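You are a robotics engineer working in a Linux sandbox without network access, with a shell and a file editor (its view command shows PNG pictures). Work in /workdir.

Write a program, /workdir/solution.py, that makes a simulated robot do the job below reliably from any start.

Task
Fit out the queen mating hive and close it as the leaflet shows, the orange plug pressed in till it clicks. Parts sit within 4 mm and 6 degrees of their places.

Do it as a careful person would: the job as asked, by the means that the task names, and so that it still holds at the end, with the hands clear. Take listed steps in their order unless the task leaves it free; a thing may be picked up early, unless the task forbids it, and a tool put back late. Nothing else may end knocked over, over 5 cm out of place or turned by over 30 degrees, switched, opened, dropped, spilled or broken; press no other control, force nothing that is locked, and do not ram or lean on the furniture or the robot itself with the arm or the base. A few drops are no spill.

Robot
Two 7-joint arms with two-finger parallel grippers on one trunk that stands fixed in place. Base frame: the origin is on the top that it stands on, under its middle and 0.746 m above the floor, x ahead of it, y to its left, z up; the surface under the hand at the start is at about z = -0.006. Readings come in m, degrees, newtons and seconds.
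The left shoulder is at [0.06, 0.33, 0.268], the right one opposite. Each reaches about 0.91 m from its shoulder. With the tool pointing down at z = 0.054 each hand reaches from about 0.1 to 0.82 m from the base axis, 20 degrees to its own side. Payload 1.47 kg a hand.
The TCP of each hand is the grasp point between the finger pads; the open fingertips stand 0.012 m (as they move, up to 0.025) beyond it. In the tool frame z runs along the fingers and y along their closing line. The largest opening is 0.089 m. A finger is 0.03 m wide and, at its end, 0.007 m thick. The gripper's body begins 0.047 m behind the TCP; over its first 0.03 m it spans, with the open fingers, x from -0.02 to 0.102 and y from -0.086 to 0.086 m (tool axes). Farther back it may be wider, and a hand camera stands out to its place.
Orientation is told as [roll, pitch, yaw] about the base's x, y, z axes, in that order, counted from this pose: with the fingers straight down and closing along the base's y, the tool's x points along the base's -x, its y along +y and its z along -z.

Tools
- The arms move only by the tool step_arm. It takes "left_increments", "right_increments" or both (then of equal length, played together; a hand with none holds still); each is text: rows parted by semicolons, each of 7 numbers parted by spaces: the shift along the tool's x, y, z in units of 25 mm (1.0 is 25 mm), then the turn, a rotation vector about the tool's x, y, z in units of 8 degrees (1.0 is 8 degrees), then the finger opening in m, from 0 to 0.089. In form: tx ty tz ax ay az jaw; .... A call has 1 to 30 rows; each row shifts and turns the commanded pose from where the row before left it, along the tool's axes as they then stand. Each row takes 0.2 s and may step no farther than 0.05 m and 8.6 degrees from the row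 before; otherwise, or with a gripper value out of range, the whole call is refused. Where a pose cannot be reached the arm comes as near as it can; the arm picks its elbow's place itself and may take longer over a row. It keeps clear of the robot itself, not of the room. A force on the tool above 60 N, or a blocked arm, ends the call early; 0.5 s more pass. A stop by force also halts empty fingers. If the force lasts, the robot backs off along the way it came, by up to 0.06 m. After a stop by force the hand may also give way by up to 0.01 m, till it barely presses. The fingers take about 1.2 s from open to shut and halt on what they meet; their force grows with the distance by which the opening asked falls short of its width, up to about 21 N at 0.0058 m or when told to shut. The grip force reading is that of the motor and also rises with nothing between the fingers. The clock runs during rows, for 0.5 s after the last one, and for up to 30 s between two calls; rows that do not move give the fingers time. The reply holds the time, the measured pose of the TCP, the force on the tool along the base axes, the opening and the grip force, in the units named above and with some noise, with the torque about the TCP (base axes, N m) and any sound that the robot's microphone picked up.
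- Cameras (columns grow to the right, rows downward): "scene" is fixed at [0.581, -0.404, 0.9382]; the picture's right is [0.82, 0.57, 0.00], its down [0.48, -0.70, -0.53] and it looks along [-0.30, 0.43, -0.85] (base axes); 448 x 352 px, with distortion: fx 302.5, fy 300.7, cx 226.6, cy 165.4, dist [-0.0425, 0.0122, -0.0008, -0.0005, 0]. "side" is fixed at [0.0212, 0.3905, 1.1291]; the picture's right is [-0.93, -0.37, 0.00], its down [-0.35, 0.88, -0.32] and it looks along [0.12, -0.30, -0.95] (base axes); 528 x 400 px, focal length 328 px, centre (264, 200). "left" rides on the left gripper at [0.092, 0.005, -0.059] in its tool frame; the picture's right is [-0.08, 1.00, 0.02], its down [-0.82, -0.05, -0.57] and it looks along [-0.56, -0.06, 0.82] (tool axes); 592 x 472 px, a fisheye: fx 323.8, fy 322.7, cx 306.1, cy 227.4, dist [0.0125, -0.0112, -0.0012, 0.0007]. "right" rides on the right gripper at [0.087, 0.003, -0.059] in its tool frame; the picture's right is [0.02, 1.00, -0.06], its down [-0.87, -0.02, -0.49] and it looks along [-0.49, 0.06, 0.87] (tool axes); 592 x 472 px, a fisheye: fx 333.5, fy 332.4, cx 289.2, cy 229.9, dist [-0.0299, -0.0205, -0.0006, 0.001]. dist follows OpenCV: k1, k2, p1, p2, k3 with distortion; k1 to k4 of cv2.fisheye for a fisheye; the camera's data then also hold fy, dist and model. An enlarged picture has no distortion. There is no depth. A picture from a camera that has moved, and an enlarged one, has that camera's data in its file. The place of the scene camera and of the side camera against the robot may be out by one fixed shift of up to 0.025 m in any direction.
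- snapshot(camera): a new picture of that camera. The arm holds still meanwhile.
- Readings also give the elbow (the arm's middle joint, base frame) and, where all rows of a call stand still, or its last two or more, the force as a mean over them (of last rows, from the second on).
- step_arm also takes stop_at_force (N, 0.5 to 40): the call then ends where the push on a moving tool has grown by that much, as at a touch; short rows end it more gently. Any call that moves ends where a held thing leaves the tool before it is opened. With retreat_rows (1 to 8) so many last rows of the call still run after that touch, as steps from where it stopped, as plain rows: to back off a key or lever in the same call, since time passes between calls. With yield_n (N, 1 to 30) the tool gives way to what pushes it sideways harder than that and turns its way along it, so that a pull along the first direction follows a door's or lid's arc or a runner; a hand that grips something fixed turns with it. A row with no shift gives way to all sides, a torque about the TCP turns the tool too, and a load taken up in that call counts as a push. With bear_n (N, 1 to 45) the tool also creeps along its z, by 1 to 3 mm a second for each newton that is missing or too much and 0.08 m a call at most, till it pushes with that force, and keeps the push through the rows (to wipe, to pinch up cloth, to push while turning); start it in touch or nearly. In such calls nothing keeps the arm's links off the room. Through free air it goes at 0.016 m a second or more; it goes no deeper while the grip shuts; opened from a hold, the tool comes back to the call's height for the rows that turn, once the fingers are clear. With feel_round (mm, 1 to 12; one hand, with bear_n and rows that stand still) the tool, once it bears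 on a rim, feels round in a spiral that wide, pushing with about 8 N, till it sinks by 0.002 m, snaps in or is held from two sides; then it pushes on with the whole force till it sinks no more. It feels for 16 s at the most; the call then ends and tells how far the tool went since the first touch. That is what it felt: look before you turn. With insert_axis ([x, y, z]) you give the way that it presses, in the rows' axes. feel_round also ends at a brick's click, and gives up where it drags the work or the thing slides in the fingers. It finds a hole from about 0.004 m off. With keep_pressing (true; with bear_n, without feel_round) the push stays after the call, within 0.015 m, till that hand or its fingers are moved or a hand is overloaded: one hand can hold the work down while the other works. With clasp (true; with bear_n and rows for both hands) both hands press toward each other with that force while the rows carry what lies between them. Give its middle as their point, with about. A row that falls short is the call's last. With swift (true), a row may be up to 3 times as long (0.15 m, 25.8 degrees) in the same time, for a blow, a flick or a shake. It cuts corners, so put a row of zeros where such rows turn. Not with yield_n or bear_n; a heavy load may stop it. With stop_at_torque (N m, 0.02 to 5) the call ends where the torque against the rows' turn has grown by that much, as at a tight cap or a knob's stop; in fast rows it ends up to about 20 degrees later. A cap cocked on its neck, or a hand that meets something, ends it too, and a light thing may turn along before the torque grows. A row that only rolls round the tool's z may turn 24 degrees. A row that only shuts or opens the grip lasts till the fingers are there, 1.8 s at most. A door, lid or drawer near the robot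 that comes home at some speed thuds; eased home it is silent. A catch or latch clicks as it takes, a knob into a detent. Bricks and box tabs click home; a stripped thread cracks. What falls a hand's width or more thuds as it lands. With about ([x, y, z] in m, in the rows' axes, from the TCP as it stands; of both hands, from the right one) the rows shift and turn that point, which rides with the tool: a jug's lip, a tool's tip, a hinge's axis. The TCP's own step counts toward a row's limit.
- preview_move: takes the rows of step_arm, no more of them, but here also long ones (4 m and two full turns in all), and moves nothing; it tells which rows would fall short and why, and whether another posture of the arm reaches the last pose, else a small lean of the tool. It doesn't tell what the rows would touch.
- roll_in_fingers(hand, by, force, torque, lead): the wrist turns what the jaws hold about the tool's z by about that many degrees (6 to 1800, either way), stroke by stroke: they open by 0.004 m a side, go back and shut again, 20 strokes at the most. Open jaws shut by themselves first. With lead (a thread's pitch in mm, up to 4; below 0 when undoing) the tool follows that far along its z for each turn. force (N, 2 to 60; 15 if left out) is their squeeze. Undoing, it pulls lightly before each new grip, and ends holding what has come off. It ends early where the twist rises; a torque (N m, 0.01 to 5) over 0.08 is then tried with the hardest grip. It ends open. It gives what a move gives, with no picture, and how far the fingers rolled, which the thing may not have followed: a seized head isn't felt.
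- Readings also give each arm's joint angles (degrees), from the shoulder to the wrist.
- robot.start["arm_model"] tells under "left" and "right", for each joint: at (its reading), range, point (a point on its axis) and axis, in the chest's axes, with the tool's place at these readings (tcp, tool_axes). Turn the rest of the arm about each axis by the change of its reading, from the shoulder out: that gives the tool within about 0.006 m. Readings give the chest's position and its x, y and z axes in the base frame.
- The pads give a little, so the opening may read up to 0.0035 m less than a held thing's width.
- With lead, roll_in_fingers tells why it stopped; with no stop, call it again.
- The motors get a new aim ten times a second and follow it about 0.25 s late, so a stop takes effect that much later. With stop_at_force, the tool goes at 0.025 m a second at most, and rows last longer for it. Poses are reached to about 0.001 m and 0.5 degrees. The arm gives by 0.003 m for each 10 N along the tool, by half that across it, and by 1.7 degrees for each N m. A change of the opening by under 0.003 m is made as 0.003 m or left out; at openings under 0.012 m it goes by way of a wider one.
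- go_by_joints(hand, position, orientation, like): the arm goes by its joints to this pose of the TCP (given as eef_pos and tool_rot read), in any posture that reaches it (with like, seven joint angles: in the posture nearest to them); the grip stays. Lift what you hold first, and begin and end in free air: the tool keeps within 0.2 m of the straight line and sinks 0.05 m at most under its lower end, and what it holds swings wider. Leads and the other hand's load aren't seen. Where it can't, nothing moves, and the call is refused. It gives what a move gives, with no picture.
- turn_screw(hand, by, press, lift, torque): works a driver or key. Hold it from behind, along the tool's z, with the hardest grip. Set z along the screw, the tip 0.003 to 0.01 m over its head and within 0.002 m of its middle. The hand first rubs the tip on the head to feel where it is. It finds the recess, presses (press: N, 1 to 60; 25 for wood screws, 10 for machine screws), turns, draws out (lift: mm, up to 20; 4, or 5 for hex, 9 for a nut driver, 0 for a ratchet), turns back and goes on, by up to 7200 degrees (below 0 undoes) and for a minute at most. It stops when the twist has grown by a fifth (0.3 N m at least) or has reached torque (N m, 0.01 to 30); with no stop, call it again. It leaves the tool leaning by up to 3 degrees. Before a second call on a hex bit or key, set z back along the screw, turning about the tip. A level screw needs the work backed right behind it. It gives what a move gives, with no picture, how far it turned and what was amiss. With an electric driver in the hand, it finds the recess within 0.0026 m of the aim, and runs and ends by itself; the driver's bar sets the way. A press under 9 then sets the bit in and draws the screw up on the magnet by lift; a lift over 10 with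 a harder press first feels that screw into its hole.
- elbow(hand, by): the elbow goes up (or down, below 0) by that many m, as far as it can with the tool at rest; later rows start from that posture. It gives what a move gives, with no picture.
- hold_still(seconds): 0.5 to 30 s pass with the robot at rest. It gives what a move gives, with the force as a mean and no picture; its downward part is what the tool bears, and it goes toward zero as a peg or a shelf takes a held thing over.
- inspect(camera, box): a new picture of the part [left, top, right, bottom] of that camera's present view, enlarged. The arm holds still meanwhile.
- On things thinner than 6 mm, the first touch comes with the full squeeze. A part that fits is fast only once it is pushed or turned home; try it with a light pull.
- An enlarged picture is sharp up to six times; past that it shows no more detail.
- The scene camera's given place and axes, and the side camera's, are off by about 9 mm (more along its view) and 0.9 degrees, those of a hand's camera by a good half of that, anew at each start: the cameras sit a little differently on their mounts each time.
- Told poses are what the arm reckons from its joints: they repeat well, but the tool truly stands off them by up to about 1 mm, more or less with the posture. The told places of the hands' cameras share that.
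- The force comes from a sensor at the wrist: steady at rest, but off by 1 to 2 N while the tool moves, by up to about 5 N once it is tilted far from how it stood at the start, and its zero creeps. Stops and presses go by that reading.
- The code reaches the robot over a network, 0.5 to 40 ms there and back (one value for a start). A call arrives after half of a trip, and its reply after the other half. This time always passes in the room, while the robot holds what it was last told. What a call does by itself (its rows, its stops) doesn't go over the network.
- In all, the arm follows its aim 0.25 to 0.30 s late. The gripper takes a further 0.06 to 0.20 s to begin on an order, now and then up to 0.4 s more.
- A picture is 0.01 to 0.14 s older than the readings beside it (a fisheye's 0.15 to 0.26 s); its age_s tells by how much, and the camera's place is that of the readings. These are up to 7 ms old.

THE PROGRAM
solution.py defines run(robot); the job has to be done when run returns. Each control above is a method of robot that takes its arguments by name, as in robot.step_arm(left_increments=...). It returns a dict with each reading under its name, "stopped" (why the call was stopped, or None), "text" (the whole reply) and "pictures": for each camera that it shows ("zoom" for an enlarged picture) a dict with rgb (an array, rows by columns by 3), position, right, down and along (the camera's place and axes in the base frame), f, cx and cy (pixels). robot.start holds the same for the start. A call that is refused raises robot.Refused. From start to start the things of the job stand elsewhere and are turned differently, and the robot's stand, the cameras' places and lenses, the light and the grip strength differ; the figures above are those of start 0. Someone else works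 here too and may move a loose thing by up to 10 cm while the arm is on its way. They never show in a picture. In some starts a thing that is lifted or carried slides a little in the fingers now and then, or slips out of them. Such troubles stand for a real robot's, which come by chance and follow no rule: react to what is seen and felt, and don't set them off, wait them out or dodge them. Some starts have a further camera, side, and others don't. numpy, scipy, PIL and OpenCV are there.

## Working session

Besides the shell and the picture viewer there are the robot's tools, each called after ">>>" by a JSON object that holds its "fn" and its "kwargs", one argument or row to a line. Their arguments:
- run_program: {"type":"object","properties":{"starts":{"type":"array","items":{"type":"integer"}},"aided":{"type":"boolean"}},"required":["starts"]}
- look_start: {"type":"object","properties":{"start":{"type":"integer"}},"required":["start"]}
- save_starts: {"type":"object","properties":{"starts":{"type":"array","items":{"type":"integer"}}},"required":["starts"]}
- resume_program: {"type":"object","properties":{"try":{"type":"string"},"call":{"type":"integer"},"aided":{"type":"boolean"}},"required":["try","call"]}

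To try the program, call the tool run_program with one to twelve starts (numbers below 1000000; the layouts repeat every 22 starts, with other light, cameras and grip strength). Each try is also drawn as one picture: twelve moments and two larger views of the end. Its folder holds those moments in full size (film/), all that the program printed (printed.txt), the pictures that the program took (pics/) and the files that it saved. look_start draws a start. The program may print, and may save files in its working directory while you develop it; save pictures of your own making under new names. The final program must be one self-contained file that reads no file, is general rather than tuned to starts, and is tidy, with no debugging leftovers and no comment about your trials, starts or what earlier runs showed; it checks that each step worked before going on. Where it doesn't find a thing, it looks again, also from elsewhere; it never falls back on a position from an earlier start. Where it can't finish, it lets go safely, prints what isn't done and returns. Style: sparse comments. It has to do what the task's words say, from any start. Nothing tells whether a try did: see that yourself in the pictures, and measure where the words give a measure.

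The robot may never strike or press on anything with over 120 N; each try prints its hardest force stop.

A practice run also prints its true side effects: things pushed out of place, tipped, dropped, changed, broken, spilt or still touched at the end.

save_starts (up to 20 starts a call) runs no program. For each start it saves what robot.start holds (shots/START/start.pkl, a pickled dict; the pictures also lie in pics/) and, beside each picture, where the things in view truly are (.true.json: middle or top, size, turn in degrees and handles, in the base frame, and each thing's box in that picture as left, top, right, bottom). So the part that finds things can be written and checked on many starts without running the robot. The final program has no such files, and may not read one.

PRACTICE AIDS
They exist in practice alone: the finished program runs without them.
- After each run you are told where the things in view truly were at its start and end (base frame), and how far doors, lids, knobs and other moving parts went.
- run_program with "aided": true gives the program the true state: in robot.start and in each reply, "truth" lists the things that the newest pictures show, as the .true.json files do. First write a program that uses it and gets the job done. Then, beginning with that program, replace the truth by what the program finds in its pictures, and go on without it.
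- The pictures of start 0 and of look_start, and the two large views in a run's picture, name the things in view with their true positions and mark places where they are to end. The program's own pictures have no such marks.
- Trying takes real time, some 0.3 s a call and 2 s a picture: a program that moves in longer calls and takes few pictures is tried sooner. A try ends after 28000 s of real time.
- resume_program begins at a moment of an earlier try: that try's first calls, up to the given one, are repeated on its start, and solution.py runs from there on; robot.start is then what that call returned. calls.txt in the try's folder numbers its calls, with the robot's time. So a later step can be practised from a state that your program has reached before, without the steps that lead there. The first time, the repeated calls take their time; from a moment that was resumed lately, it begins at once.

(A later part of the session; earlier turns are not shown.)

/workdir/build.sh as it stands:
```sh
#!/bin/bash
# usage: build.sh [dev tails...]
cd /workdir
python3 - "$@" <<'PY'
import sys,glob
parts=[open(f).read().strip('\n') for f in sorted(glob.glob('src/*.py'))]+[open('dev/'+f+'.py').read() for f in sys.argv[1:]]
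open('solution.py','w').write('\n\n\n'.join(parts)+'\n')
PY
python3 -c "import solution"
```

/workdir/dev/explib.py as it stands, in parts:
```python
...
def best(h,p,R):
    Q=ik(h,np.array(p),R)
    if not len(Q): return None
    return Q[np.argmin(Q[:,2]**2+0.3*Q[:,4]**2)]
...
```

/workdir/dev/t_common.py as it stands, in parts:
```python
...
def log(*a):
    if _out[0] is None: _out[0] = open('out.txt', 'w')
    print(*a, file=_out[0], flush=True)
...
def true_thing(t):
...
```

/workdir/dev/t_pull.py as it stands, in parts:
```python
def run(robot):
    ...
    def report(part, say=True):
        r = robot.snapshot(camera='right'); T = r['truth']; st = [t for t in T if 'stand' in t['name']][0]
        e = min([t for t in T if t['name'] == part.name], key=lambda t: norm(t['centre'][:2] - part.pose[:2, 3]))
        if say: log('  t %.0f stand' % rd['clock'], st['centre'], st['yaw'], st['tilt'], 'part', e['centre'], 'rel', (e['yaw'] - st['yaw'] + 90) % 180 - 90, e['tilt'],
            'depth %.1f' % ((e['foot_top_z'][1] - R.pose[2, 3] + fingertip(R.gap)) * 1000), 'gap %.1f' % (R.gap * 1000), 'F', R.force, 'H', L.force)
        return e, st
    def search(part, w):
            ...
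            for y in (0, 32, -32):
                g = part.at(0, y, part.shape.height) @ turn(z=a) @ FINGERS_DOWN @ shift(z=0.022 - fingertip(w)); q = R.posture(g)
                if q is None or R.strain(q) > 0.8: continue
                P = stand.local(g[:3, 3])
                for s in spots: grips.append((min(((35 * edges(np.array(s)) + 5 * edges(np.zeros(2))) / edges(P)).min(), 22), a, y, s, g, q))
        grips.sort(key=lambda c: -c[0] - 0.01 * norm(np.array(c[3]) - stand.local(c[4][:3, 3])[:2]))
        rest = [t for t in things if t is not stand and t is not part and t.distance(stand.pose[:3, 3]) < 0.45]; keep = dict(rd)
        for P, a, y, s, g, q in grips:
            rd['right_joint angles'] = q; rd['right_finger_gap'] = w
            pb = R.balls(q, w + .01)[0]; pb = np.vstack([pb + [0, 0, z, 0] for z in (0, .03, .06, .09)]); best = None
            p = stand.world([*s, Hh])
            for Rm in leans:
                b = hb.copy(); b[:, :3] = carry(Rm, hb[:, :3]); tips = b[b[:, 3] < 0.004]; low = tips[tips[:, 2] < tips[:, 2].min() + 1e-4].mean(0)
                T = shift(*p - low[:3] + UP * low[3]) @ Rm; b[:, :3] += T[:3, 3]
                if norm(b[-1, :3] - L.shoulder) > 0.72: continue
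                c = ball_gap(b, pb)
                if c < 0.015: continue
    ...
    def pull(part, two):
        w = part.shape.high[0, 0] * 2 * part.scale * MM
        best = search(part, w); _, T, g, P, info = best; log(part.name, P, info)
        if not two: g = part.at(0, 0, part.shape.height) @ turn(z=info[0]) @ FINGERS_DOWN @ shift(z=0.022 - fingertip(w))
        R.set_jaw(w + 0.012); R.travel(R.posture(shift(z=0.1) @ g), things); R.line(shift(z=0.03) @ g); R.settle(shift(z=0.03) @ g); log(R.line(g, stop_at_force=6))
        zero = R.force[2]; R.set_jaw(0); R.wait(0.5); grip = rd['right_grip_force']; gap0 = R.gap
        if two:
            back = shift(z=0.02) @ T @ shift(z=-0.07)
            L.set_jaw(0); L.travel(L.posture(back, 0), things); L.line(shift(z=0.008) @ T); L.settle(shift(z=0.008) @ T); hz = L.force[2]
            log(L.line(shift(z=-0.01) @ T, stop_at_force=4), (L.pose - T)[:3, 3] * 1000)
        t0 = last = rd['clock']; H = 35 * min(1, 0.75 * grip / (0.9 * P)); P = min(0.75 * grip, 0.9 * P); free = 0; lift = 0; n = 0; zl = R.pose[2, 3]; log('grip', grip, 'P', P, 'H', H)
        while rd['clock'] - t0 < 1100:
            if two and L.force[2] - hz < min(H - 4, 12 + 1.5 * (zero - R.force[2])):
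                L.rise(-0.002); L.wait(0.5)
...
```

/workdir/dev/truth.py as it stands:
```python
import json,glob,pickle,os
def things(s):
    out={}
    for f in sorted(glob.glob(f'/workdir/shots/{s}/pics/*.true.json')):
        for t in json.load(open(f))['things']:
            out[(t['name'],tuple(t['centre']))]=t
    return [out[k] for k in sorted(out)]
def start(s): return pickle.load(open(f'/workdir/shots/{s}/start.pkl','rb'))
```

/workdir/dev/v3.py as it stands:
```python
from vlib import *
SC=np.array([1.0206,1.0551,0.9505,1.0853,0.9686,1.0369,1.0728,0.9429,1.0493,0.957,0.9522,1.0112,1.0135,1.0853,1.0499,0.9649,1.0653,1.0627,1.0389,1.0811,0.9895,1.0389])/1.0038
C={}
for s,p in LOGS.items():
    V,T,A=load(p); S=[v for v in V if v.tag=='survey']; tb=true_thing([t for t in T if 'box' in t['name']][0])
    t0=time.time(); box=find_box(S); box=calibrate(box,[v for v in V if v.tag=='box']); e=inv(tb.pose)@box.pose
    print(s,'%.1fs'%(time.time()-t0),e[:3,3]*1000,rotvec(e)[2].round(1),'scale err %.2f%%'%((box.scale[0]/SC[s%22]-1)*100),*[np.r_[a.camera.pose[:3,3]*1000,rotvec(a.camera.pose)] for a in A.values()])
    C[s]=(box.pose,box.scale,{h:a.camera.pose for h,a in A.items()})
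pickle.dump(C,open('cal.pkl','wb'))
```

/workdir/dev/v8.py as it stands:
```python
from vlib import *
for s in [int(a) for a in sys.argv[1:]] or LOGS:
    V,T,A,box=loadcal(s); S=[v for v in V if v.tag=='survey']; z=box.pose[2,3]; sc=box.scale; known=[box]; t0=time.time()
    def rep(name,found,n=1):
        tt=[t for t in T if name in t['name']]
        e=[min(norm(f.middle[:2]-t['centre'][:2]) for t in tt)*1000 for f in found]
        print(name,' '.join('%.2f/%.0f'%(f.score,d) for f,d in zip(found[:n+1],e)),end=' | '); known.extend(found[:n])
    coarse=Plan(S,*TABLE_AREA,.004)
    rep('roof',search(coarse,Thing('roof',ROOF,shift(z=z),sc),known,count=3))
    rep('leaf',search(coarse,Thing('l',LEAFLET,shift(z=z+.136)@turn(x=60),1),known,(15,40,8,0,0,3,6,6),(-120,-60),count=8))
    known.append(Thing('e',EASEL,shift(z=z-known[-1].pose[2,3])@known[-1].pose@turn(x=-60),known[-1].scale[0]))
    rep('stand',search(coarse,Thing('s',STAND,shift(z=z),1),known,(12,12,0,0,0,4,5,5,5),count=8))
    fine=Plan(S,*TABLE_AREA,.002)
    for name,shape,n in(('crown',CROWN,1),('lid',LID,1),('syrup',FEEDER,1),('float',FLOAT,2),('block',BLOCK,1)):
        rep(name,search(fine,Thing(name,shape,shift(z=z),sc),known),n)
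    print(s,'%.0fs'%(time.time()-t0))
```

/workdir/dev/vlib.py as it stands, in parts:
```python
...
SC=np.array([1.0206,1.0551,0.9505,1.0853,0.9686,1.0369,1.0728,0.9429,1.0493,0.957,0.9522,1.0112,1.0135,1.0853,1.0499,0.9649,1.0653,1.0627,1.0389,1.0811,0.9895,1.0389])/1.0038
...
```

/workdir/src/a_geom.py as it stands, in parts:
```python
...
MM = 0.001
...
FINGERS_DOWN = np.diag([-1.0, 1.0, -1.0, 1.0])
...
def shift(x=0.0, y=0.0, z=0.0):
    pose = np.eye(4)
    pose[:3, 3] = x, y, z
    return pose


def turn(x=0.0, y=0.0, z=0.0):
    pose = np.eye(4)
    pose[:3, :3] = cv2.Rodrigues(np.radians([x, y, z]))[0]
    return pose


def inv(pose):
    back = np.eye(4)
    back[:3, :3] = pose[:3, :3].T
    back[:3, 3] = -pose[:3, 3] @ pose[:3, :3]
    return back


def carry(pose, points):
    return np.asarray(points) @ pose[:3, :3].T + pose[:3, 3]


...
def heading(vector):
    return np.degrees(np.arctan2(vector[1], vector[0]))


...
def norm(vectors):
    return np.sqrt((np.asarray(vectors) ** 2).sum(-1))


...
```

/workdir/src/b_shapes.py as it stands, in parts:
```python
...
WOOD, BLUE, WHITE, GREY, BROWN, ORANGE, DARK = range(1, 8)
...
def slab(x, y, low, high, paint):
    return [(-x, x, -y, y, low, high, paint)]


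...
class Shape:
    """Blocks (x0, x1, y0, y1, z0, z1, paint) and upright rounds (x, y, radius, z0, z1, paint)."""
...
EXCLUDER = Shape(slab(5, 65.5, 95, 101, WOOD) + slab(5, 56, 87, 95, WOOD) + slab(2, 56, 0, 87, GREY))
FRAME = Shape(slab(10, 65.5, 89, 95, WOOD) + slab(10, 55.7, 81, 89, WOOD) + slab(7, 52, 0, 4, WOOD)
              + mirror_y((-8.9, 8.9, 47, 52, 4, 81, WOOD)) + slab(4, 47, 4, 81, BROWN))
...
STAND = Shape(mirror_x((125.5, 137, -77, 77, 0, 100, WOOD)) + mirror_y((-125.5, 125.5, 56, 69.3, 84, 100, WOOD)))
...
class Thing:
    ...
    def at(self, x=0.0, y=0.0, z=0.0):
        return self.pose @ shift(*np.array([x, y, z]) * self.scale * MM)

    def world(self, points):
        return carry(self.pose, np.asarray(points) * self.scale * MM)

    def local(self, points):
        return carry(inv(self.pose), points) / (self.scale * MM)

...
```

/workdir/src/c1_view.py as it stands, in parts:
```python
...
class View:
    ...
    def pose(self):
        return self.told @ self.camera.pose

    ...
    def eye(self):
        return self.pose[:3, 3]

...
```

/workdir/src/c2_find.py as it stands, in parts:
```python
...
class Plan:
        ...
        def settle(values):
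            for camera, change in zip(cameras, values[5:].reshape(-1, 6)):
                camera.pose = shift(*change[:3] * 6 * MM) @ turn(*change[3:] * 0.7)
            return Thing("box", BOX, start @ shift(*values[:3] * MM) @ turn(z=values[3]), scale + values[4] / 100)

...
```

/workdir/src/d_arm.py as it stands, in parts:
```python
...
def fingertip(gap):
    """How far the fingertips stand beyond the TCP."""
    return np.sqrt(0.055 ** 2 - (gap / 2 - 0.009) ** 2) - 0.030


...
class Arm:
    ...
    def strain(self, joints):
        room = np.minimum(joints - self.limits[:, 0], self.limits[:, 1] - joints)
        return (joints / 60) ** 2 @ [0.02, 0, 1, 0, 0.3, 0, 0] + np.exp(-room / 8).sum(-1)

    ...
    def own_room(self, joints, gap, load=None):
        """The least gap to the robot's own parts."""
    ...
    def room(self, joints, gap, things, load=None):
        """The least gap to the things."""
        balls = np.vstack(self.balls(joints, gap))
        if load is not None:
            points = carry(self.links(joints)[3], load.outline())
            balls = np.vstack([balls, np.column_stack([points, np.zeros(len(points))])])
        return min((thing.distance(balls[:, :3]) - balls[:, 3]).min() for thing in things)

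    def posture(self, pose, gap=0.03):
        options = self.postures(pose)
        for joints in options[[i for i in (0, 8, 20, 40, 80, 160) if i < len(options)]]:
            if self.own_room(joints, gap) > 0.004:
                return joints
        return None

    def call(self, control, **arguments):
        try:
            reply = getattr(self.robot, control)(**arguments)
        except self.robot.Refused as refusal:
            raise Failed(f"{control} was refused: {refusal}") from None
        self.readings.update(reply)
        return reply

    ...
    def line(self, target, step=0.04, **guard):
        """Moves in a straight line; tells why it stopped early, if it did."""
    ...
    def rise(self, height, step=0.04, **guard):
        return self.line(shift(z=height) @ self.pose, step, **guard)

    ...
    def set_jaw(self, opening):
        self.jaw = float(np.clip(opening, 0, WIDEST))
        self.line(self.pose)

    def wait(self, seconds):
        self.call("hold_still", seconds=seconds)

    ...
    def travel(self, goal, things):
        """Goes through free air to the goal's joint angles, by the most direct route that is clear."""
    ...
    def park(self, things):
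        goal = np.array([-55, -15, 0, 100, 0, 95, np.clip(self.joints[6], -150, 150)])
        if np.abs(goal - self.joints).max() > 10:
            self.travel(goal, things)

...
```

```bash
cd /workdir
cat > dev/v10.py <<'E'
from vlib import *
from truth import things
for s in range(22):
    T=things(s); st=true_thing([t for t in T if 'stand' in t['name']][0]); W=st.scale[1]*154
    P=sorted([true_thing(t) for t in T if 'comb' in t['name'] or 'excl' in t['name']],key=lambda p:st.local(p.middle)[0])
    print(s,'ex %.1f fr %.1f'%(112*SC[s]-.727*W,104*SC[s]-.727*W),'end %.0f'%(125.5*st.scale[0]),' '.join('%s(%.0f,%.0f,%.0f,%.0f°)'%(p.name[0],*(carry(inv(st.at(z=100)),p.world([0,0,p.shape.height]))*1000),(heading((inv(st.pose)@p.pose)[:3,0])+90)%180-90) for p in P))
E
(cd dev; python3 v10.py)
cat > dev/t_twist.py <<'E'
def run(robot):
    rd = dict(robot.start); L, R = Arm(robot, 'left', rd), Arm(robot, 'right', rd); L.other, R.other = R, L
    rough = [Thing('table', Shape(slab(2000, 2000, -100, 140, WOOD) + [(600, 2000, -2000, 2000, 0, 290, WOOD)]), np.eye(4))]
    for a in sorted((L, R), key=lambda a: -a.pose[1, 3] * np.sign(a.shoulder[1])): a.park(rough)
    things = [true_thing(t) for t in robot.start['truth']]
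    get = lambda n: [t for t in things if n in t.name]
    stand = get('stand')[0]; things.append(Thing('table', Shape(slab(2000, 2000, -100, 0, WOOD)), shift(z=stand.pose[2, 3])))
    def report(A, part):
        T = robot.snapshot(camera=A.side)['truth']; st = [t for t in T if 'stand' in t['name']][0]
        e = min([t for t in T if t['name'] == part.name], key=lambda t: norm(t['centre'][:2] - part.pose[:2, 3])); rel = (e['yaw'] - st['yaw'] + 90) % 180 - 90
        for t in things:
            c = [true_thing(u) for u in T if u['name'] == t.name]
            if c and t.shape in (STAND, FRAME, EXCLUDER):
                c = min(c, key=lambda u: norm(u.middle - t.middle))
                if norm(c.middle - t.middle) < .025: t.pose = c.pose
        log('t %.0f st' % rd['clock'], st['centre'], st['yaw'], st['tilt'], 'part', e['centre'], 'rel', rel, e['tilt'], 'wrist %.0f' % heading(A.pose[:3, 0]), 'gap %.1f' % (A.gap * 1000), 'T', rd[A.side + '_wrist_torque'][2], 'F', A.force, 'H', A.other.force)
        return rel
    def twist(part):
        w = part.shape.high[0, 0] * 2 * part.scale[0] * MM; best = None; keep = dict(rd); end = -np.sign(stand.local(part.middle)[0])
        for A, a, way in itertools.product((L, R), (90, -90), (1, -1)):
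            B = A.other; g = part.at(0, 0, part.shape.height) @ turn(z=a) @ FINGERS_DOWN @ shift(z=0.016 - fingertip(w)); rd.update(keep)
            Q = [A.posture(g @ turn(z=-way * k)) for k in (0, 40, 80)]
            if any(q is None for q in Q): continue
            for yaw, tilt in itertools.product((0, 180), (0, 20, 40)):
                T = stand.at(end * 131, end * way * 77, 100) @ shift(0, end * way * 0.016, -0.012) @ turn(y=end * tilt) @ turn(z=yaw) @ FINGERS_DOWN @ shift(z=0.012 - fingertip(0)); c = 9
                for q in Q:
                    rd[A.side + '_joint angles'] = q; rd[A.side + '_finger_gap'] = 0.05; qb = B.posture(T, 0)
                    if qb is None or B.posture(shift(z=.07) @ T, 0) is None: c = -1; break
                    c = min(c, B.own_room(qb, 0), B.room(qb, 0, [t for t in things if t.shape not in (STAND, FRAME, EXCLUDER)]) + .01)
                if c < .015: continue
                sc = sum(A.strain(q) for q in Q) / 2 + B.strain(qb) + tilt / 40 - 30 * min(c, .04)
                if best is None or sc < best[0]: best = (sc, A, g, way, T, c)
        rd.update(keep); _, A, g, way, T, c = best; B = A.other; log(part.name, A.side, way, c)
        A.set_jaw(w + 0.012); A.travel(A.posture(shift(z=0.08) @ g), things); A.line(shift(z=0.03) @ g); A.settle(shift(z=0.03) @ g); log(A.line(g, stop_at_force=6)); A.set_jaw(0); log('grip', rd[A.side + '_grip_force'])
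        B.set_jaw(0); B.travel(B.posture(shift(z=0.07) @ T, 0), things); log(B.line(T, stop_at_force=6))
        report(A, part)
        for k in range(45):
            why = A.line(A.pose @ turn(z=-way * 2.5)); A.wait(2.5); rel = report(A, part)
            if why or abs(rel) > 27 or abs(rd[A.side + '_wrist_torque'][2]) > 6 or norm(A.force) > 45: log(why); break
        B.rise(0.07); B.park(things)
        off = (heading(part.pose[:3, 1]) - heading(A.pose[:3, 0]) + 90) % 180 - 90
        A.line(A.pose @ turn(z=-off)); A.wait(1); report(A, part); A.set_jaw(w + .012); A.rise(0.08); report(A, part); A.park(things)
    e = get('excl')[0]; inter = 104 * e.scale[0] - 112 * stand.scale[1]; log('inter', inter)
    try:
        if inter > 0: twist(sorted(get('comb'), key=lambda t: norm(t.middle - e.middle))[0])
        twist(e)
    except Exception as f:
        import traceback; log(traceback.format_exc())
E
./build.sh t_common t_twist
```

```text
0 ex 2.6 fr -5.5 end 127 w(-95,-0,15,0°) c(-48,-0,15,0°) c(1,0,15,0°) c(51,1,15,0°) c(101,1,15,13°)
1 ex 5.8 fr -2.6 end 127 w(-96,1,15,0°) c(-49,0,16,-1°) c(1,0,16,-13°) c(51,1,16,0°) c(100,0,16,-9°)
2 ex -7.4 fr -14.9 end 126 w(-114,2,7,-5°) c(-49,-0,7,17°) c(1,-0,7,0°) c(50,0,7,4°) c(99,0,7,0°)
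3 ex 9.9 fr 1.2 end 127 w(-96,0,23,0°) c(-50,-0,22,0°) c(0,1,22,0°) c(51,1,22,0°) c(100,1,22,0°)
4 ex -3.2 fr -10.9 end 128 w(-96,-0,7,0°) c(-49,-0,7,0°) c(1,0,7,15°) c(51,0,7,0°) c(102,1,7,11°)
5 ex 1.6 fr -6.7 end 129 w(-97,0,10,0°) c(-49,-0,10,0°) c(1,-0,10,0°) c(52,0,10,0°) c(102,-1,10,0°)
6 ex 5.6 fr -3.0 end 121 w(-91,-0,19,0°) c(-46,0,16,0°) c(1,0,16,0°) c(49,-0,16,0°) c(96,-1,16,3°)
7 ex -5.3 fr -12.8 end 129 w(-97,-0,7,0°) c(-50,0,7,8°) c(9,1,7,-2°) c(57,0,7,3°) c(111,-1,7,7°)
8 ex 3.7 fr -4.7 end 123 w(-92,-0,16,0°) c(-47,-0,15,2°) c(1,-0,15,0°) c(49,-1,15,0°) c(105,-2,15,5°)
9 ex -6.6 fr -14.3 end 125 w(-94,-1,6,0°) c(-48,-1,7,0°) c(1,-0,7,0°) c(50,-0,7,12°) c(99,0,7,0°)
10 ex -4.3 fr -11.9 end 126 w(-95,-1,7,0°) c(-54,2,6,-1°) c(1,-1,6,9°) c(50,0,6,0°) c(100,0,6,17°)
11 ex 2.3 fr -5.7 end 121 w(-91,-1,9,0°) c(-46,-1,9,0°) c(1,0,9,0°) c(49,-0,9,0°) c(96,-0,9,0°)
12 ex 1.9 fr -6.2 end 127 w(-96,1,11,0°) c(-49,-0,11,0°) c(1,-0,11,0°) c(51,0,11,0°) c(101,-1,11,0°)
13 ex 7.0 fr -1.7 end 129 w(-98,1,19,0°) c(-49,1,17,6°) c(1,0,17,-1°) c(41,0,17,-1°) c(83,1,17,-5°)
14 ex 8.8 fr 0.5 end 129 w(-97,0,16,0°) c(-50,1,15,0°) c(-14,1,15,0°) c(52,0,15,0°) c(102,-0,15,0°)
15 ex -0.7 fr -8.4 end 130 w(-98,0,7,0°) c(-50,-0,7,-15°) c(1,0,7,0°) c(51,0,7,0°) c(103,0,7,0°)
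16 ex 11.3 fr 2.8 end 125 w(-94,1,15,0°) c(-49,1,16,0°) c(1,1,16,0°) c(50,0,16,0°) c(98,-0,16,0°)
17 ex 10.2 fr 1.8 end 125 w(-95,-0,16,0°) c(-48,0,17,0°) c(1,-0,17,0°) c(49,-0,17,0°) c(99,-0,17,0°)
18 ex 0.3 fr -8.0 end 125 w(-94,1,15,0°) c(-48,0,8,0°) c(1,0,8,0°) c(50,-0,8,0°) c(99,-0,8,0°)
19 ex 11.6 fr 3.0 end 125 w(-93,-1,19,0°) c(-48,-1,18,0°) c(1,0,18,0°) c(50,0,18,0°) c(99,0,18,0°)
20 ex -2.3 fr -10.2 end 122 w(-92,1,6,0°) c(-47,0,6,0°) c(0,0,6,0°) c(48,-0,6,-6°) c(96,-0,6,-17°)
21 ex 4.0 fr -4.3 end 121 w(-91,-1,13,0°) c(-56,-1,16,4°) c(1,3,13,0°) c(48,1,16,1°) c(96,2,13,0°)
```

>>> {"fn": "run_program", "kwargs": {
  "starts": [30,36,41],
  "aided": true
}}

```text
start 30: the program ran to its end; ended at 5 s after 3 calls; force stops 0; side effects: none; picture: runs/016_start30/film.png
truly, at the start (base frame, m): blue hive box middle [0.429, -0.199, 0.065], turned -30.0 degrees; comb frame middle [0.466, -0.461, 0.065], turned 93.0 degrees; comb frame middle [0.467, -0.509, 0.065], turned 91.0 degrees; comb frame middle [0.467, -0.557, 0.065], turned 91.0 degrees; comb frame middle [0.467, -0.613, 0.065], turned 96.0 degrees; wire queen excluder middle [0.466, -0.416, 0.062], turned -89.0 degrees; white syrup feeder middle [0.194, -0.457, 0.054], turned -13.0 degrees; cork float middle [0.419, -0.697, 0.05], turned -9.0 degrees; cork float middle [0.147, -0.565, 0.05], turned 19.0 degrees; crown board middle [0.305, 0.137, 0.016], turned -94.0 degrees; narrow feeder lid middle [0.131, 0.06, 0.015], turned -128.0 degrees; hive roof middle [0.497, 0.133, 0.043], turned -105.0 degrees; orange queen cell plug middle [0.194, -0.181, 0.012], turned 98.0 degrees; frame stand middle [0.467, -0.508, 0.049], turned -89.0 degrees; plug block middle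 [0.268, -0.038, 0.021], turned 41.0 degrees; leaflet middle [0.726, -0.179, 0.13], turned -85.0 degrees
truly, at the end (base frame, m): blue hive box middle [0.429, -0.199, 0.065], turned -30.0 degrees; comb frame middle [0.466, -0.461, 0.065], turned 93.0 degrees; comb frame middle [0.467, -0.509, 0.065], turned 91.0 degrees; comb frame middle [0.467, -0.557, 0.065], turned 91.0 degrees; comb frame middle [0.467, -0.613, 0.065], turned 96.0 degrees; wire queen excluder middle [0.466, -0.416, 0.062], turned -89.0 degrees; white syrup feeder middle [0.194, -0.457, 0.054], turned -13.0 degrees; cork float middle [0.419, -0.697, 0.05], turned -9.0 degrees; cork float middle [0.147, -0.565, 0.05], turned 19.0 degrees; crown board middle [0.305, 0.137, 0.016], turned -94.0 degrees; narrow feeder lid middle [0.131, 0.06, 0.015], turned -128.0 degrees; hive roof middle [0.497, 0.133, 0.043], turned -105.0 degrees; orange queen cell plug middle [0.194, -0.181, 0.012], turned 98.0 degrees; frame stand middle [0.467, -0.508, 0.049], turned -89.0 degrees

start 36: the program ran to its end; ended at 273 s after 199 calls; force stops 0; side effects: none; picture: runs/016_start36/film.png
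truly, at the start (base frame, m): blue hive box middle [0.399, -0.268, 0.064], turned -18.0 degrees; comb frame middle [0.541, 0.103, 0.068], turned -87.0 degrees; comb frame middle [0.539, 0.139, 0.068], turned -87.0 degrees; comb frame middle [0.536, 0.205, 0.068], turned -87.0 degrees; comb frame middle [0.534, 0.255, 0.068], turned -87.0 degrees; wire queen excluder middle [0.544, 0.056, 0.065], turned -87.0 degrees; white syrup feeder middle [0.109, -0.578, 0.053], turned -99.0 degrees; cork float middle [0.135, -0.487, 0.049], turned -107.0 degrees; cork float middle [0.203, -0.486, 0.049], turned 16.0 degrees; crown board middle [0.212, 0.223, 0.015], turned 55.0 degrees; narrow feeder lid middle [0.386, -0.082, 0.015], turned -104.0 degrees; hive roof middle [0.355, -0.566, 0.042], turned -100.0 degrees; orange queen cell plug middle [0.533, -0.098, 0.01], turned -20.0 degrees; frame stand middle [0.539, 0.153, 0.051], turned 93.0 degrees; plug block middle [0.268, -0.036, 0.018], turned -112.0 degrees; leaflet middle [0.708, -0.358, 0.122], turned -91.0 degrees
truly, at the end (base frame, m): blue hive box middle [0.399, -0.268, 0.064], turned -18.0 degrees; comb frame middle [0.488, 0.136, 0.069], turned -120.0 degrees; comb frame middle [0.512, 0.176, 0.068], turned -120.0 degrees; comb frame middle [0.541, 0.228, 0.068], turned -120.0 degrees; comb frame middle [0.566, 0.272, 0.068], turned -120.0 degrees; wire queen excluder middle [0.466, 0.097, 0.065], turned -146.0 degrees; white syrup feeder middle [0.109, -0.578, 0.053], turned -99.0 degrees; cork float middle [0.135, -0.487, 0.049], turned -107.0 degrees; cork float middle [0.203, -0.486, 0.049], turned 16.0 degrees; crown board middle [0.212, 0.223, 0.015], turned 55.0 degrees; narrow feeder lid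 middle [0.386, -0.082, 0.015], turned -104.0 degrees; hive roof middle [0.355, -0.566, 0.042], turned -100.0 degrees; orange queen cell plug middle [0.533, -0.098, 0.01], turned -20.0 degrees

start 41: the program ran to its end; ended at 189 s after 142 calls; force stops 0; side effects: none; picture: runs/016_start41/film.png
truly, at the start (base frame, m): blue hive box middle [0.394, 0.113, 0.065], turned 14.0 degrees; comb frame middle [0.436, -0.129, 0.065], turned -96.0 degrees; comb frame middle [0.432, -0.178, 0.065], turned -96.0 degrees; comb frame middle [0.427, -0.227, 0.065], turned -96.0 degrees; comb frame middle [0.422, -0.275, 0.065], turned -96.0 degrees; wire queen excluder middle [0.441, -0.084, 0.063], turned -96.0 degrees; white syrup feeder middle [0.205, -0.214, 0.054], turned -60.0 degrees; cork float middle [0.173, -0.032, 0.05], turned -3.0 degrees; cork float middle [0.095, 0.005, 0.05], turned -55.0 degrees; crown board middle [0.107, 0.581, 0.014], turned 93.0 degrees; narrow feeder lid middle [0.152, 0.162, 0.014], turned -18.0 degrees; hive roof middle [0.451, 0.507, 0.042], turned -106.0 degrees; orange queen cell plug middle [0.245, 0.426, 0.01], turned 58.0 degrees; frame stand middle [0.432, -0.177, 0.048], turned -96.0 degrees; plug block middle [0.239, 0.291, 0.02], turned -147.0 degrees; leaflet middle [0.697, 0.206, 0.138], turned -96.0 degrees
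truly, at the end (base frame, m): blue hive box middle [0.394, 0.113, 0.065], turned 14.0 degrees; comb frame middle [0.372, -0.156, 0.066], turned -87.0 degrees; comb frame middle [0.375, -0.208, 0.064], turned -87.0 degrees; comb frame middle [0.377, -0.257, 0.065], turned -87.0 degrees; comb frame middle [0.38, -0.306, 0.065], turned -87.0 degrees; wire queen excluder middle [0.37, -0.117, 0.063], turned -86.0 degrees; white syrup feeder middle [0.205, -0.214, 0.054], turned -60.0 degrees; cork float middle [0.173, -0.032, 0.05], turned -3.0 degrees; cork float middle [0.095, 0.005, 0.05], turned -55.0 degrees; crown board middle [0.107, 0.581, 0.014], turned 93.0 degrees; narrow feeder lid middle [0.152, 0.162, 0.014], turned -18.0 degrees; hive roof middle [0.451, 0.507, 0.042], turned -106.0 degrees; orange queen cell plug middle [0.245, 0.426, 0.01], turned 58.0 degrees; frame stand middle [0.375, -0.207, 0.048], turned -87.0 degrees; leaflet middle [0.697, 0.206, 0.138], turned -96.0 degrees
```

```bash
cd /workdir && tail -n 3 runs/016_start30/out.txt | cut -c1-150; for s in 36 41; do echo; grep -v "^stopped\|^None" runs/016_start$s/out.txt | awk '!/^t / || NR%2==0' | tr -d ',' | sed 's/  */ /g; s/0\.\([0-9][0-9][0-9]\)/\1/g' | cut -c1-150; done
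```

```text
                     ^^^^^^^^^^^^^^^^^^
TypeError: cannot unpack non-iterable NoneType object


inter 39972241498958283
comb frame right -1 08822828967914757
grip 27.9
t 34 st [539 153 051] 93.0 0 part [542 103 068] rel 0.0 0 wrist 3 gap 20.8 T -0.08 F [-0.2 0.1 0.8] H [-0.2 -0.3 0.2]
t 42 st [538 153 051] 91.0 0 part [539 103 068] rel 0.0 0 wrist -0 gap 21.2 T 0.79 F [-5.3 -1.5 1.4] H [ 4.2 -0.4 -0.9]
t 50 st [537 154 051] 91.0 0 part [538 104 068] rel -1.0 0 wrist -5 gap 23.2 T 1.08 F [-5.4 -0.9 0.6] H [ 5.2 -0.2 -1.2]
t 58 st [536 155 051] 90.0 0 part [536 105 068] rel -1.0 0 wrist -9 gap 25.6 T 1.23 F [-5.7 0.1 0.7] H [ 6.6 -0.4 -1.7]
t 65 st [535 155 051] 89.0 0 part [535 105 068] rel 0.0 0 wrist -14 gap 28.0 T 1.32 F [-6.1 0. 1.1] H [ 6.7 -0.4 -1.7]
t 73 st [534 156 051] 89.0 0 part [533 106 068] rel -1.0 0 wrist -19 gap 30.8 T 1.47 F [-6.4 0.7 0.8] H [ 7.4 -0.6 -2. ]
t 81 st [533 158 051] 88.0 0 part [531 107 068] rel -1.0 0 wrist -23 gap 32.8 T 1.86 F [-10.6 -1. 2.1] H [10.2 -0.2 -3. ]
t 89 st [531 0.16 051] 87.0 0 part [528 109 068] rel -1.0 0 wrist -27 gap 35.2 T 2.14 F [-13.2 -1.1 2.7] H [12.2 0.3 -3.7]
t 96 st [0.53 161 051] 86.0 0 part [526 0.11 069] rel -1.0 1 wrist -32 gap 38.4 T 2.3 F [-13.6 -0.9 2.5] H [12.8 0.3 -3.7]
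t 104 st [528 162 051] 85.0 0 part [524 0.11 069] rel -1.0 1 wrist -37 gap 42.0 T 2.33 F [-14.2 -0.8 3.2] H [13.2 0.6 -3.7]
t 112 st [526 164 051] 84.0 0 part [521 111 069] rel -1.0 0 wrist -41 gap 44.8 T 2.67 F [-15.2 -0.2 3. ] H [14.7 0.4 -3.5]
t 120 st [525 165 051] 83.0 0 part [518 112 069] rel -1.0 0 wrist -46 gap 48.4 T 2.95 F [-17.6 0.2 3.4] H [16.3 0.2 -3.6]
t 128 st [522 167 052] 82.0 0 part [515 114 0.07] rel -2.0 0 wrist -50 gap 51.6 T 3.33 F [-19.6 0.3 3.5] H [18.6 -0.2 -4.3]
t 135 st [521 169 052] 80.0 0 part [511 116 0.07] rel -1.0 1 wrist -54 gap 54.8 T 3.69 F [-20.9 1. 3.4] H [20.4 -0.7 -3.9]
t 143 st [519 171 052] 79.0 1 part [508 117 0.07] rel -2.0 1 wrist -58 gap 58.0 T 4.3 F [-22.9 1.5 2.9] H [23.2 -1.2 -3.6]
t 151 st [517 174 053] 78.0 1 part [504 0.12 0.07] rel -3.0 1 wrist -62 gap 61.6 T 4.74 F [-25.9 2. 3.2] H [25.9 -1.4 -3.7]
t 159 st [514 176 053] 76.0 1 part [0.5 123 071] rel -3.0 1 wrist -66 gap 65.2 T 5.22 F [-28.9 2.7 3.2] H [28.5 -2.2 -3.7]
t 166 st [0.51 0.18 054] 74.0 1 part [495 126 072] rel -3.0 2 wrist -70 gap 68.4 T 5.71 F [-31.8 3.8 3.8] H [31.5 -3.4 -3.8]
t 175 st [502 0.19 052] 66.0 1 part [479 139 0.07] rel -1.0 3 wrist -70 gap 58.8 T 2.05 F [-8.8 1.1 2.8] H [ 9.9 -2.8 -3.6]
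t 183 st [0.51 184 051] 64.0 0 part [486 135 069] rel 0.0 2 wrist -25 gap 33.2 T 0.01 F [ 0.3 -0.6 -0.7] H [0.3 0.1 0.3]
wire queen excluder right -1 08899999999999987
grip 27.5
t 215 st [511 182 051] 63.0 0 part [466 096 065] rel -1.0 0 wrist 152 gap 10.8 T 0.38 F [-1.8 0.8 0.1] H [ 1.7 -1.2 0.6]
t 222 st [511 183 051] 62.0 0 part [465 097 065] rel -1.0 0 wrist 148 gap 12.0 T 0.75 F [-2.9 1.5 0. ] H [ 2.7 -1.6 0.1]
t 230 st [0.51 183 051] 62.0 0 part [465 097 065] rel -3.0 0 wrist 143 gap 13.6 T 0.75 F [-2.7 1.3 0.6] H [ 2.9 -1.7 0.2]
t 238 st [0.51 184 051] 62.0 0 part [464 098 065] rel -5.0 0 wrist 138 gap 15.2 T 0.76 F [-3.5 1.4 0.1] H [ 3.1 -2.1 0.1]
t 246 st [502 0.19 051] 69.0 0 part [466 097 065] rel -27.0 0 wrist 132 gap 10.4 T 0.11 F [-0.1 -0.1 -0.1] H [0.4 0.1 0.5]
t 253 st [0.51 186 051] 64.0 0 part [466 097 065] rel -27.0 0 wrist 127 gap 10.4 T 0.06 F [ 0.2 -1. 0. ] H [0.4 0. 0.3]
t 261 st [511 186 051] 62.0 0 part [465 099 065] rel -28.0 1 wrist 123 gap 10.8 T 0.77 F [-1.9 2. 0.1] H [ 2.7 -1.9 0.1]
t 269 st [515 183 051] 60.0 0 part [466 097 065] rel -26.0 0 wrist 124 gap 22.8 T 0.01 F [ 0.1 -0.8 0.1] H [0.4 0. 0.4]

inter 2.848022206800792
comb frame left 1 08227607722544923
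grip 22.7
t 32 st [432 -177 048] -96.0 0 part [436 -129 065] rel 0.0 0 wrist -6 gap 21.6 T 0.08 F [-0.2 0.1 0. ] H [-0.2 0.3 0. ]
t 39 st [431 -178 048] -94.0 0 part [434 -0.13 065] rel 0.0 0 wrist -3 gap 22.1 T -0.76 F [-4.1 0. 0.8] H [ 3.3 0.2 -0.7]
t 47 st [0.43 -178 048] -94.0 0 part [433 -0.13 065] rel 1.0 0 wrist 2 gap 24.4 T -0.91 F [-3.3 -0.9 0.3] H [ 3.9 0.9 -0.8]
t 54 st [429 -178 048] -93.0 0 part [432 -0.13 065] rel 0.0 0 wrist 7 gap 26.9 T -0.99 F [-4.5 -0.4 0.4] H [ 4.4 1.2 -1. ]
t 62 st [428 -179 048] -93.0 0 part [0.43 -131 065] rel 1.0 0 wrist 12 gap 29.2 T -1.08 F [-5.9 -0.3 1. ] H [ 5.1 1.2 -1.3]
t 70 st [427 -179 048] -92.0 0 part [428 -131 065] rel 1.0 0 wrist 16 gap 31.9 T -1.21 F [-5.5 -1.3 -0.2] H [ 5.8 1.6 -1.5]
t 77 st [425 -0.18 048] -91.0 0 part [426 -132 065] rel 0.0 0 wrist 21 gap 34.4 T -1.37 F [-6.3 -2.1 0.1] H [ 6.1 2.4 -2. ]
t 85 st [424 -181 048] -91.0 0 part [424 -132 065] rel 1.0 0 wrist 26 gap 38.0 T -1.54 F [-6.9 -1.3 -0.1] H [ 7.1 2.3 -1.4]
t 92 st [422 -182 048] -90.0 0 part [422 -133 065] rel 1.0 0 wrist 30 gap 40.3 T -1.69 F [-8.4 -2.2 0. ] H [ 7.9 2.5 -1.6]
t 100 st [0.42 -183 048] -89.0 0 part [419 -134 065] rel 1.0 0 wrist 35 gap 44.1 T -1.93 F [-9.5 -2.8 -0.2] H [ 9. 2.7 -1.5]
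t 107 st [418 -183 048] -87.0 0 part [416 -135 065] rel 1.0 0 wrist 39 gap 47.3 T -2.18 F [-10. -3.7 -0.2] H [10.2 3.6 -1.6]
t 115 st [416 -185 049] -86.0 0 part [413 -136 065] rel 1.0 0 wrist 43 gap 50.4 T -2.5 F [-12.1 -4.4 -0.1] H [11.7 4.4 -1.3]
t 122 st [414 -187 049] -85.0 0 part [0.41 -137 065] rel 1.0 0 wrist 48 gap 54.0 T -2.82 F [-13.6 -5. -0.1] H [13.4 5.1 -1.2]
t 130 st [412 -189 049] -83.0 0 part [406 -139 066] rel 1.0 0 wrist 52 gap 57.1 T -3.23 F [-15.3 -5.6 -0.1] H [15.3 5.7 -0.9]
t 137 st [0.41 -191 0.05] -82.0 1 part [403 -142 066] rel 2.0 0 wrist 56 gap 61.1 T -3.58 F [-17.9 -5.9 -0.2] H [17.4 5.8 -1. ]
t 145 st [406 -193 051] -80.0 1 part [398 -144 067] rel 2.0 1 wrist 60 gap 64.5 T -4.01 F [-19.5 -7. -0.1] H [19.4 7.1 -1.2]
t 152 st [404 -196 051] -78.0 1 part [394 -146 068] rel 2.0 1 wrist 64 gap 68.0 T -4.47 F [-21.5 -8. 0.2] H [21.8 8. -1.1]
t 160 st [402 -198 052] -77.0 1 part [0.39 -149 069] rel 3.0 1 wrist 68 gap 72.0 T -4.95 F [-24.2 -9.2 -0.1] H [23.6 9.1 -1.1]
t 168 st [398 -201 054] -75.0 2 part [386 -153 072] rel 2.0 3 wrist 73 gap 80.4 T -5.01 F [-24.9 -8.6 0.1] H [24.6 8.3 -1.5]
t 175 st [388 -207 048] -86.0 0 part [385 -157 066] rel 1.0 2 wrist 89 gap 37.2 T 0.1 F [0.8 0. 3.7] H [-0.2 0.3 0.1]
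t 186 st [378 -211 048] -85.0 0 part [374 -161 066] rel 0.0 2 wrist 163 gap 0.0 T 0.03 F [ 0.1 -1.5 0.9] H [-0.1 0.3 -0.2]
Traceback (most recent call last):
 File "solution.py" line 811 in run
 if inter > 0: twist(sorted(get('comb') key=lambda t: norm(t.middle - e.middle))[0])
 ~~~~~^^^^^^^^^^^^^^^^^^^^^^^^^^^^^^^^^^^^^^^^^^^^^^^^^^^^^^^^^^^^^^^^^
 File "solution.py" line 808 in twist
 A.line(A.pose @ turn(z=-off)); A.wait(1); report(A part); A.set_jaw(w + .012); A.rise(0.08); report(A part); A.park(things)
 ~~~~~~^^^^^^^^
 File "solution.py" line 731 in park
 self.travel(goal things)
 ~~~~~~~~~~~^^^^^^^^^^^^^^
 File "solution.py" line 717 in travel
 raise Failed(f"the {self.side} arm has no clear way")
<run_path>.Failed: the left arm has no clear way
```

```bash
cd /workdir
python3 - <<'E'
s=open('dev/t_twist.py').read()
i=s.index('    def twist(part):')
s=s[:i]+'''    e = get('excl')[0]; F = sorted(get('comb'), key=lambda t: norm(t.middle - e.middle)); w = 0.02 * e.scale[0]; best = None; keep = dict(rd)
    for (pl, pr), a, b, way in itertools.product(((F[0], F[3]), (F[3], F[0])), (90, -90), (90, -90), (1, -1)):
        gl, gr = (p.at(0, 0, 95) @ turn(z=k) @ FINGERS_DOWN @ shift(z=0.0135 - fingertip(w)) for p, k in ((pl, a), (pr, b))); c = 9; sc = 0
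        for k in (0, 25, 50, 75, 95):
            rd.update(keep); ql, qr = L.posture(gl @ turn(z=way * k)), R.posture(gr @ turn(z=-way * k))
            if ql is None or qr is None: c = -1; break
            gap = min(.089, w + k * .0009); rd['right_joint angles'] = qr; rd['right_finger_gap'] = gap; c = min(c, L.own_room(ql, gap)); sc += L.strain(ql) + R.strain(qr)
        sc -= 300 * min(c, .03)
        if c > 0 and (best is None or sc < best[0]): best = (sc, gl, gr, way, c, pl, pr)
    rd.update(keep)
    if best is None: log('no plan'); return
    _, gl, gr, way, c, pl, pr = best; log(c)
    for A, g in ((L, gl), (R, gr)):
        A.set_jaw(w + 0.008); A.travel(A.posture(shift(z=0.06) @ g), things); A.line(shift(z=0.03) @ g); A.settle(shift(z=0.03) @ g); log(A.line(g, stop_at_force=6)); A.set_jaw(0)
    for k in range(45):
        T = rd['left_wrist_torque'][2]; d = 4 if abs(T) < 3 else 2
        rows = {A.side + '_increments': '; '.join(A.rows(shift(z=g[2, 3] + fingertip(A.gap) - fingertip(w) - A.pose[2, 3]) @ A.pose @ turn(z=sg * way * d), 1)) for A, sg, g in ((L, 1, gl), (R, -1, gr))}
        why = L.call('step_arm', **rows)['stopped']; L.wait(1 if abs(T) < 3 else 4)
        r = [report(L, pl), report(R, pr)]
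        if why or max(np.abs(r)) > 15 or abs(rd['left_wrist_torque'][2]) > 10.5 or norm(L.force) > 45: log(why); break
    for k in range(4):
        L.wait(8); report(L, pl), report(R, pr)
'''
open('dev/t_twist2.py','w').write(s)
E
./build.sh t_common t_twist2
```

```text
(no output)
```

>>> {"fn": "run_program", "kwargs": {
  "starts": [36,41],
  "aided": true
}}

```text
start 36: the program ran to its end; ended at 89 s after 67 calls; force stops 1, the hardest at 63 N; side effects: hive frame0 is still touched; hive frame1 is still touched; hive frame3 is still touched; picture: runs/017_start36/film.png
truly, at the start (base frame, m): blue hive box middle [0.399, -0.268, 0.064], turned -18.0 degrees; comb frame middle [0.541, 0.103, 0.068], turned -87.0 degrees; comb frame middle [0.539, 0.139, 0.068], turned -87.0 degrees; comb frame middle [0.536, 0.205, 0.068], turned -87.0 degrees; comb frame middle [0.534, 0.255, 0.068], turned -87.0 degrees; wire queen excluder middle [0.544, 0.056, 0.065], turned -87.0 degrees; white syrup feeder middle [0.109, -0.578, 0.053], turned -99.0 degrees; cork float middle [0.135, -0.487, 0.049], turned -107.0 degrees; cork float middle [0.203, -0.486, 0.049], turned 16.0 degrees; crown board middle [0.212, 0.223, 0.015], turned 55.0 degrees; narrow feeder lid middle [0.386, -0.082, 0.015], turned -104.0 degrees; hive roof middle [0.355, -0.566, 0.042], turned -100.0 degrees; orange queen cell plug middle [0.533, -0.098, 0.01], turned -20.0 degrees; frame stand middle [0.539, 0.153, 0.051], turned 93.0 degrees; plug block middle [0.268, -0.036, 0.018], turned -112.0 degrees; leaflet middle [0.708, -0.358, 0.122], turned -91.0 degrees
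truly, at the end (base frame, m): blue hive box middle [0.399, -0.268, 0.064], turned -18.0 degrees; comb frame middle [0.545, 0.107, 0.068], turned -88.0 degrees; comb frame middle [0.543, 0.143, 0.068], turned -87.0 degrees; comb frame middle [0.54, 0.207, 0.068], turned -87.0 degrees; comb frame middle [0.538, 0.257, 0.068], turned -87.0 degrees; wire queen excluder middle [0.547, 0.058, 0.065], turned -87.0 degrees; white syrup feeder middle [0.109, -0.578, 0.053], turned -99.0 degrees; cork float middle [0.135, -0.487, 0.049], turned -107.0 degrees; cork float middle [0.203, -0.486, 0.049], turned 16.0 degrees; crown board middle [0.212, 0.223, 0.015], turned 55.0 degrees; narrow feeder lid middle [0.386, -0.082, 0.015], turned -104.0 degrees; hive roof middle [0.355, -0.566, 0.042], turned -100.0 degrees; orange queen cell plug middle [0.533, -0.098, 0.01], turned -20.0 degrees; frame stand middle [0.543, 0.155, 0.051], turned 93.0 degrees; plug block middle [0.268, -0.036, 0.018], turned -112.0 degrees

start 41: the program ran to its end; ended at 161 s after 130 calls; force stops 0; side effects: hive frame0 is still touched; hive frame3 is still touched; picture: runs/017_start41/film.png
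truly, at the start (base frame, m): blue hive box middle [0.394, 0.113, 0.065], turned 14.0 degrees; comb frame middle [0.436, -0.129, 0.065], turned -96.0 degrees; comb frame middle [0.432, -0.178, 0.065], turned -96.0 degrees; comb frame middle [0.427, -0.227, 0.065], turned -96.0 degrees; comb frame middle [0.422, -0.275, 0.065], turned -96.0 degrees; wire queen excluder middle [0.441, -0.084, 0.063], turned -96.0 degrees; white syrup feeder middle [0.205, -0.214, 0.054], turned -60.0 degrees; cork float middle [0.173, -0.032, 0.05], turned -3.0 degrees; cork float middle [0.095, 0.005, 0.05], turned -55.0 degrees; crown board middle [0.107, 0.581, 0.014], turned 93.0 degrees; narrow feeder lid middle [0.152, 0.162, 0.014], turned -18.0 degrees; hive roof middle [0.451, 0.507, 0.042], turned -106.0 degrees; orange queen cell plug middle [0.245, 0.426, 0.01], turned 58.0 degrees; frame stand middle [0.432, -0.177, 0.048], turned -96.0 degrees; plug block middle [0.239, 0.291, 0.02], turned -147.0 degrees; leaflet middle [0.697, 0.206, 0.138], turned -96.0 degrees
truly, at the end (base frame, m): blue hive box middle [0.394, 0.113, 0.065], turned 14.0 degrees; comb frame middle [0.438, -0.129, 0.065], turned -92.0 degrees; comb frame middle [0.432, -0.178, 0.064], turned -96.0 degrees; comb frame middle [0.427, -0.226, 0.064], turned -96.0 degrees; comb frame middle [0.422, -0.274, 0.065], turned -101.0 degrees; wire queen excluder middle [0.443, -0.083, 0.062], turned -96.0 degrees; white syrup feeder middle [0.205, -0.214, 0.054], turned -60.0 degrees; cork float middle [0.173, -0.032, 0.05], turned -3.0 degrees; cork float middle [0.095, 0.005, 0.05], turned -55.0 degrees; crown board middle [0.107, 0.581, 0.014], turned 93.0 degrees; narrow feeder lid middle [0.152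, 0.162, 0.014], turned -18.0 degrees; hive roof middle [0.451, 0.507, 0.042], turned -106.0 degrees; frame stand middle [0.433, -0.177, 0.048], turned -96.0 degrees; leaflet middle [0.697, 0.206, 0.138], turned -96.0 degrees
```

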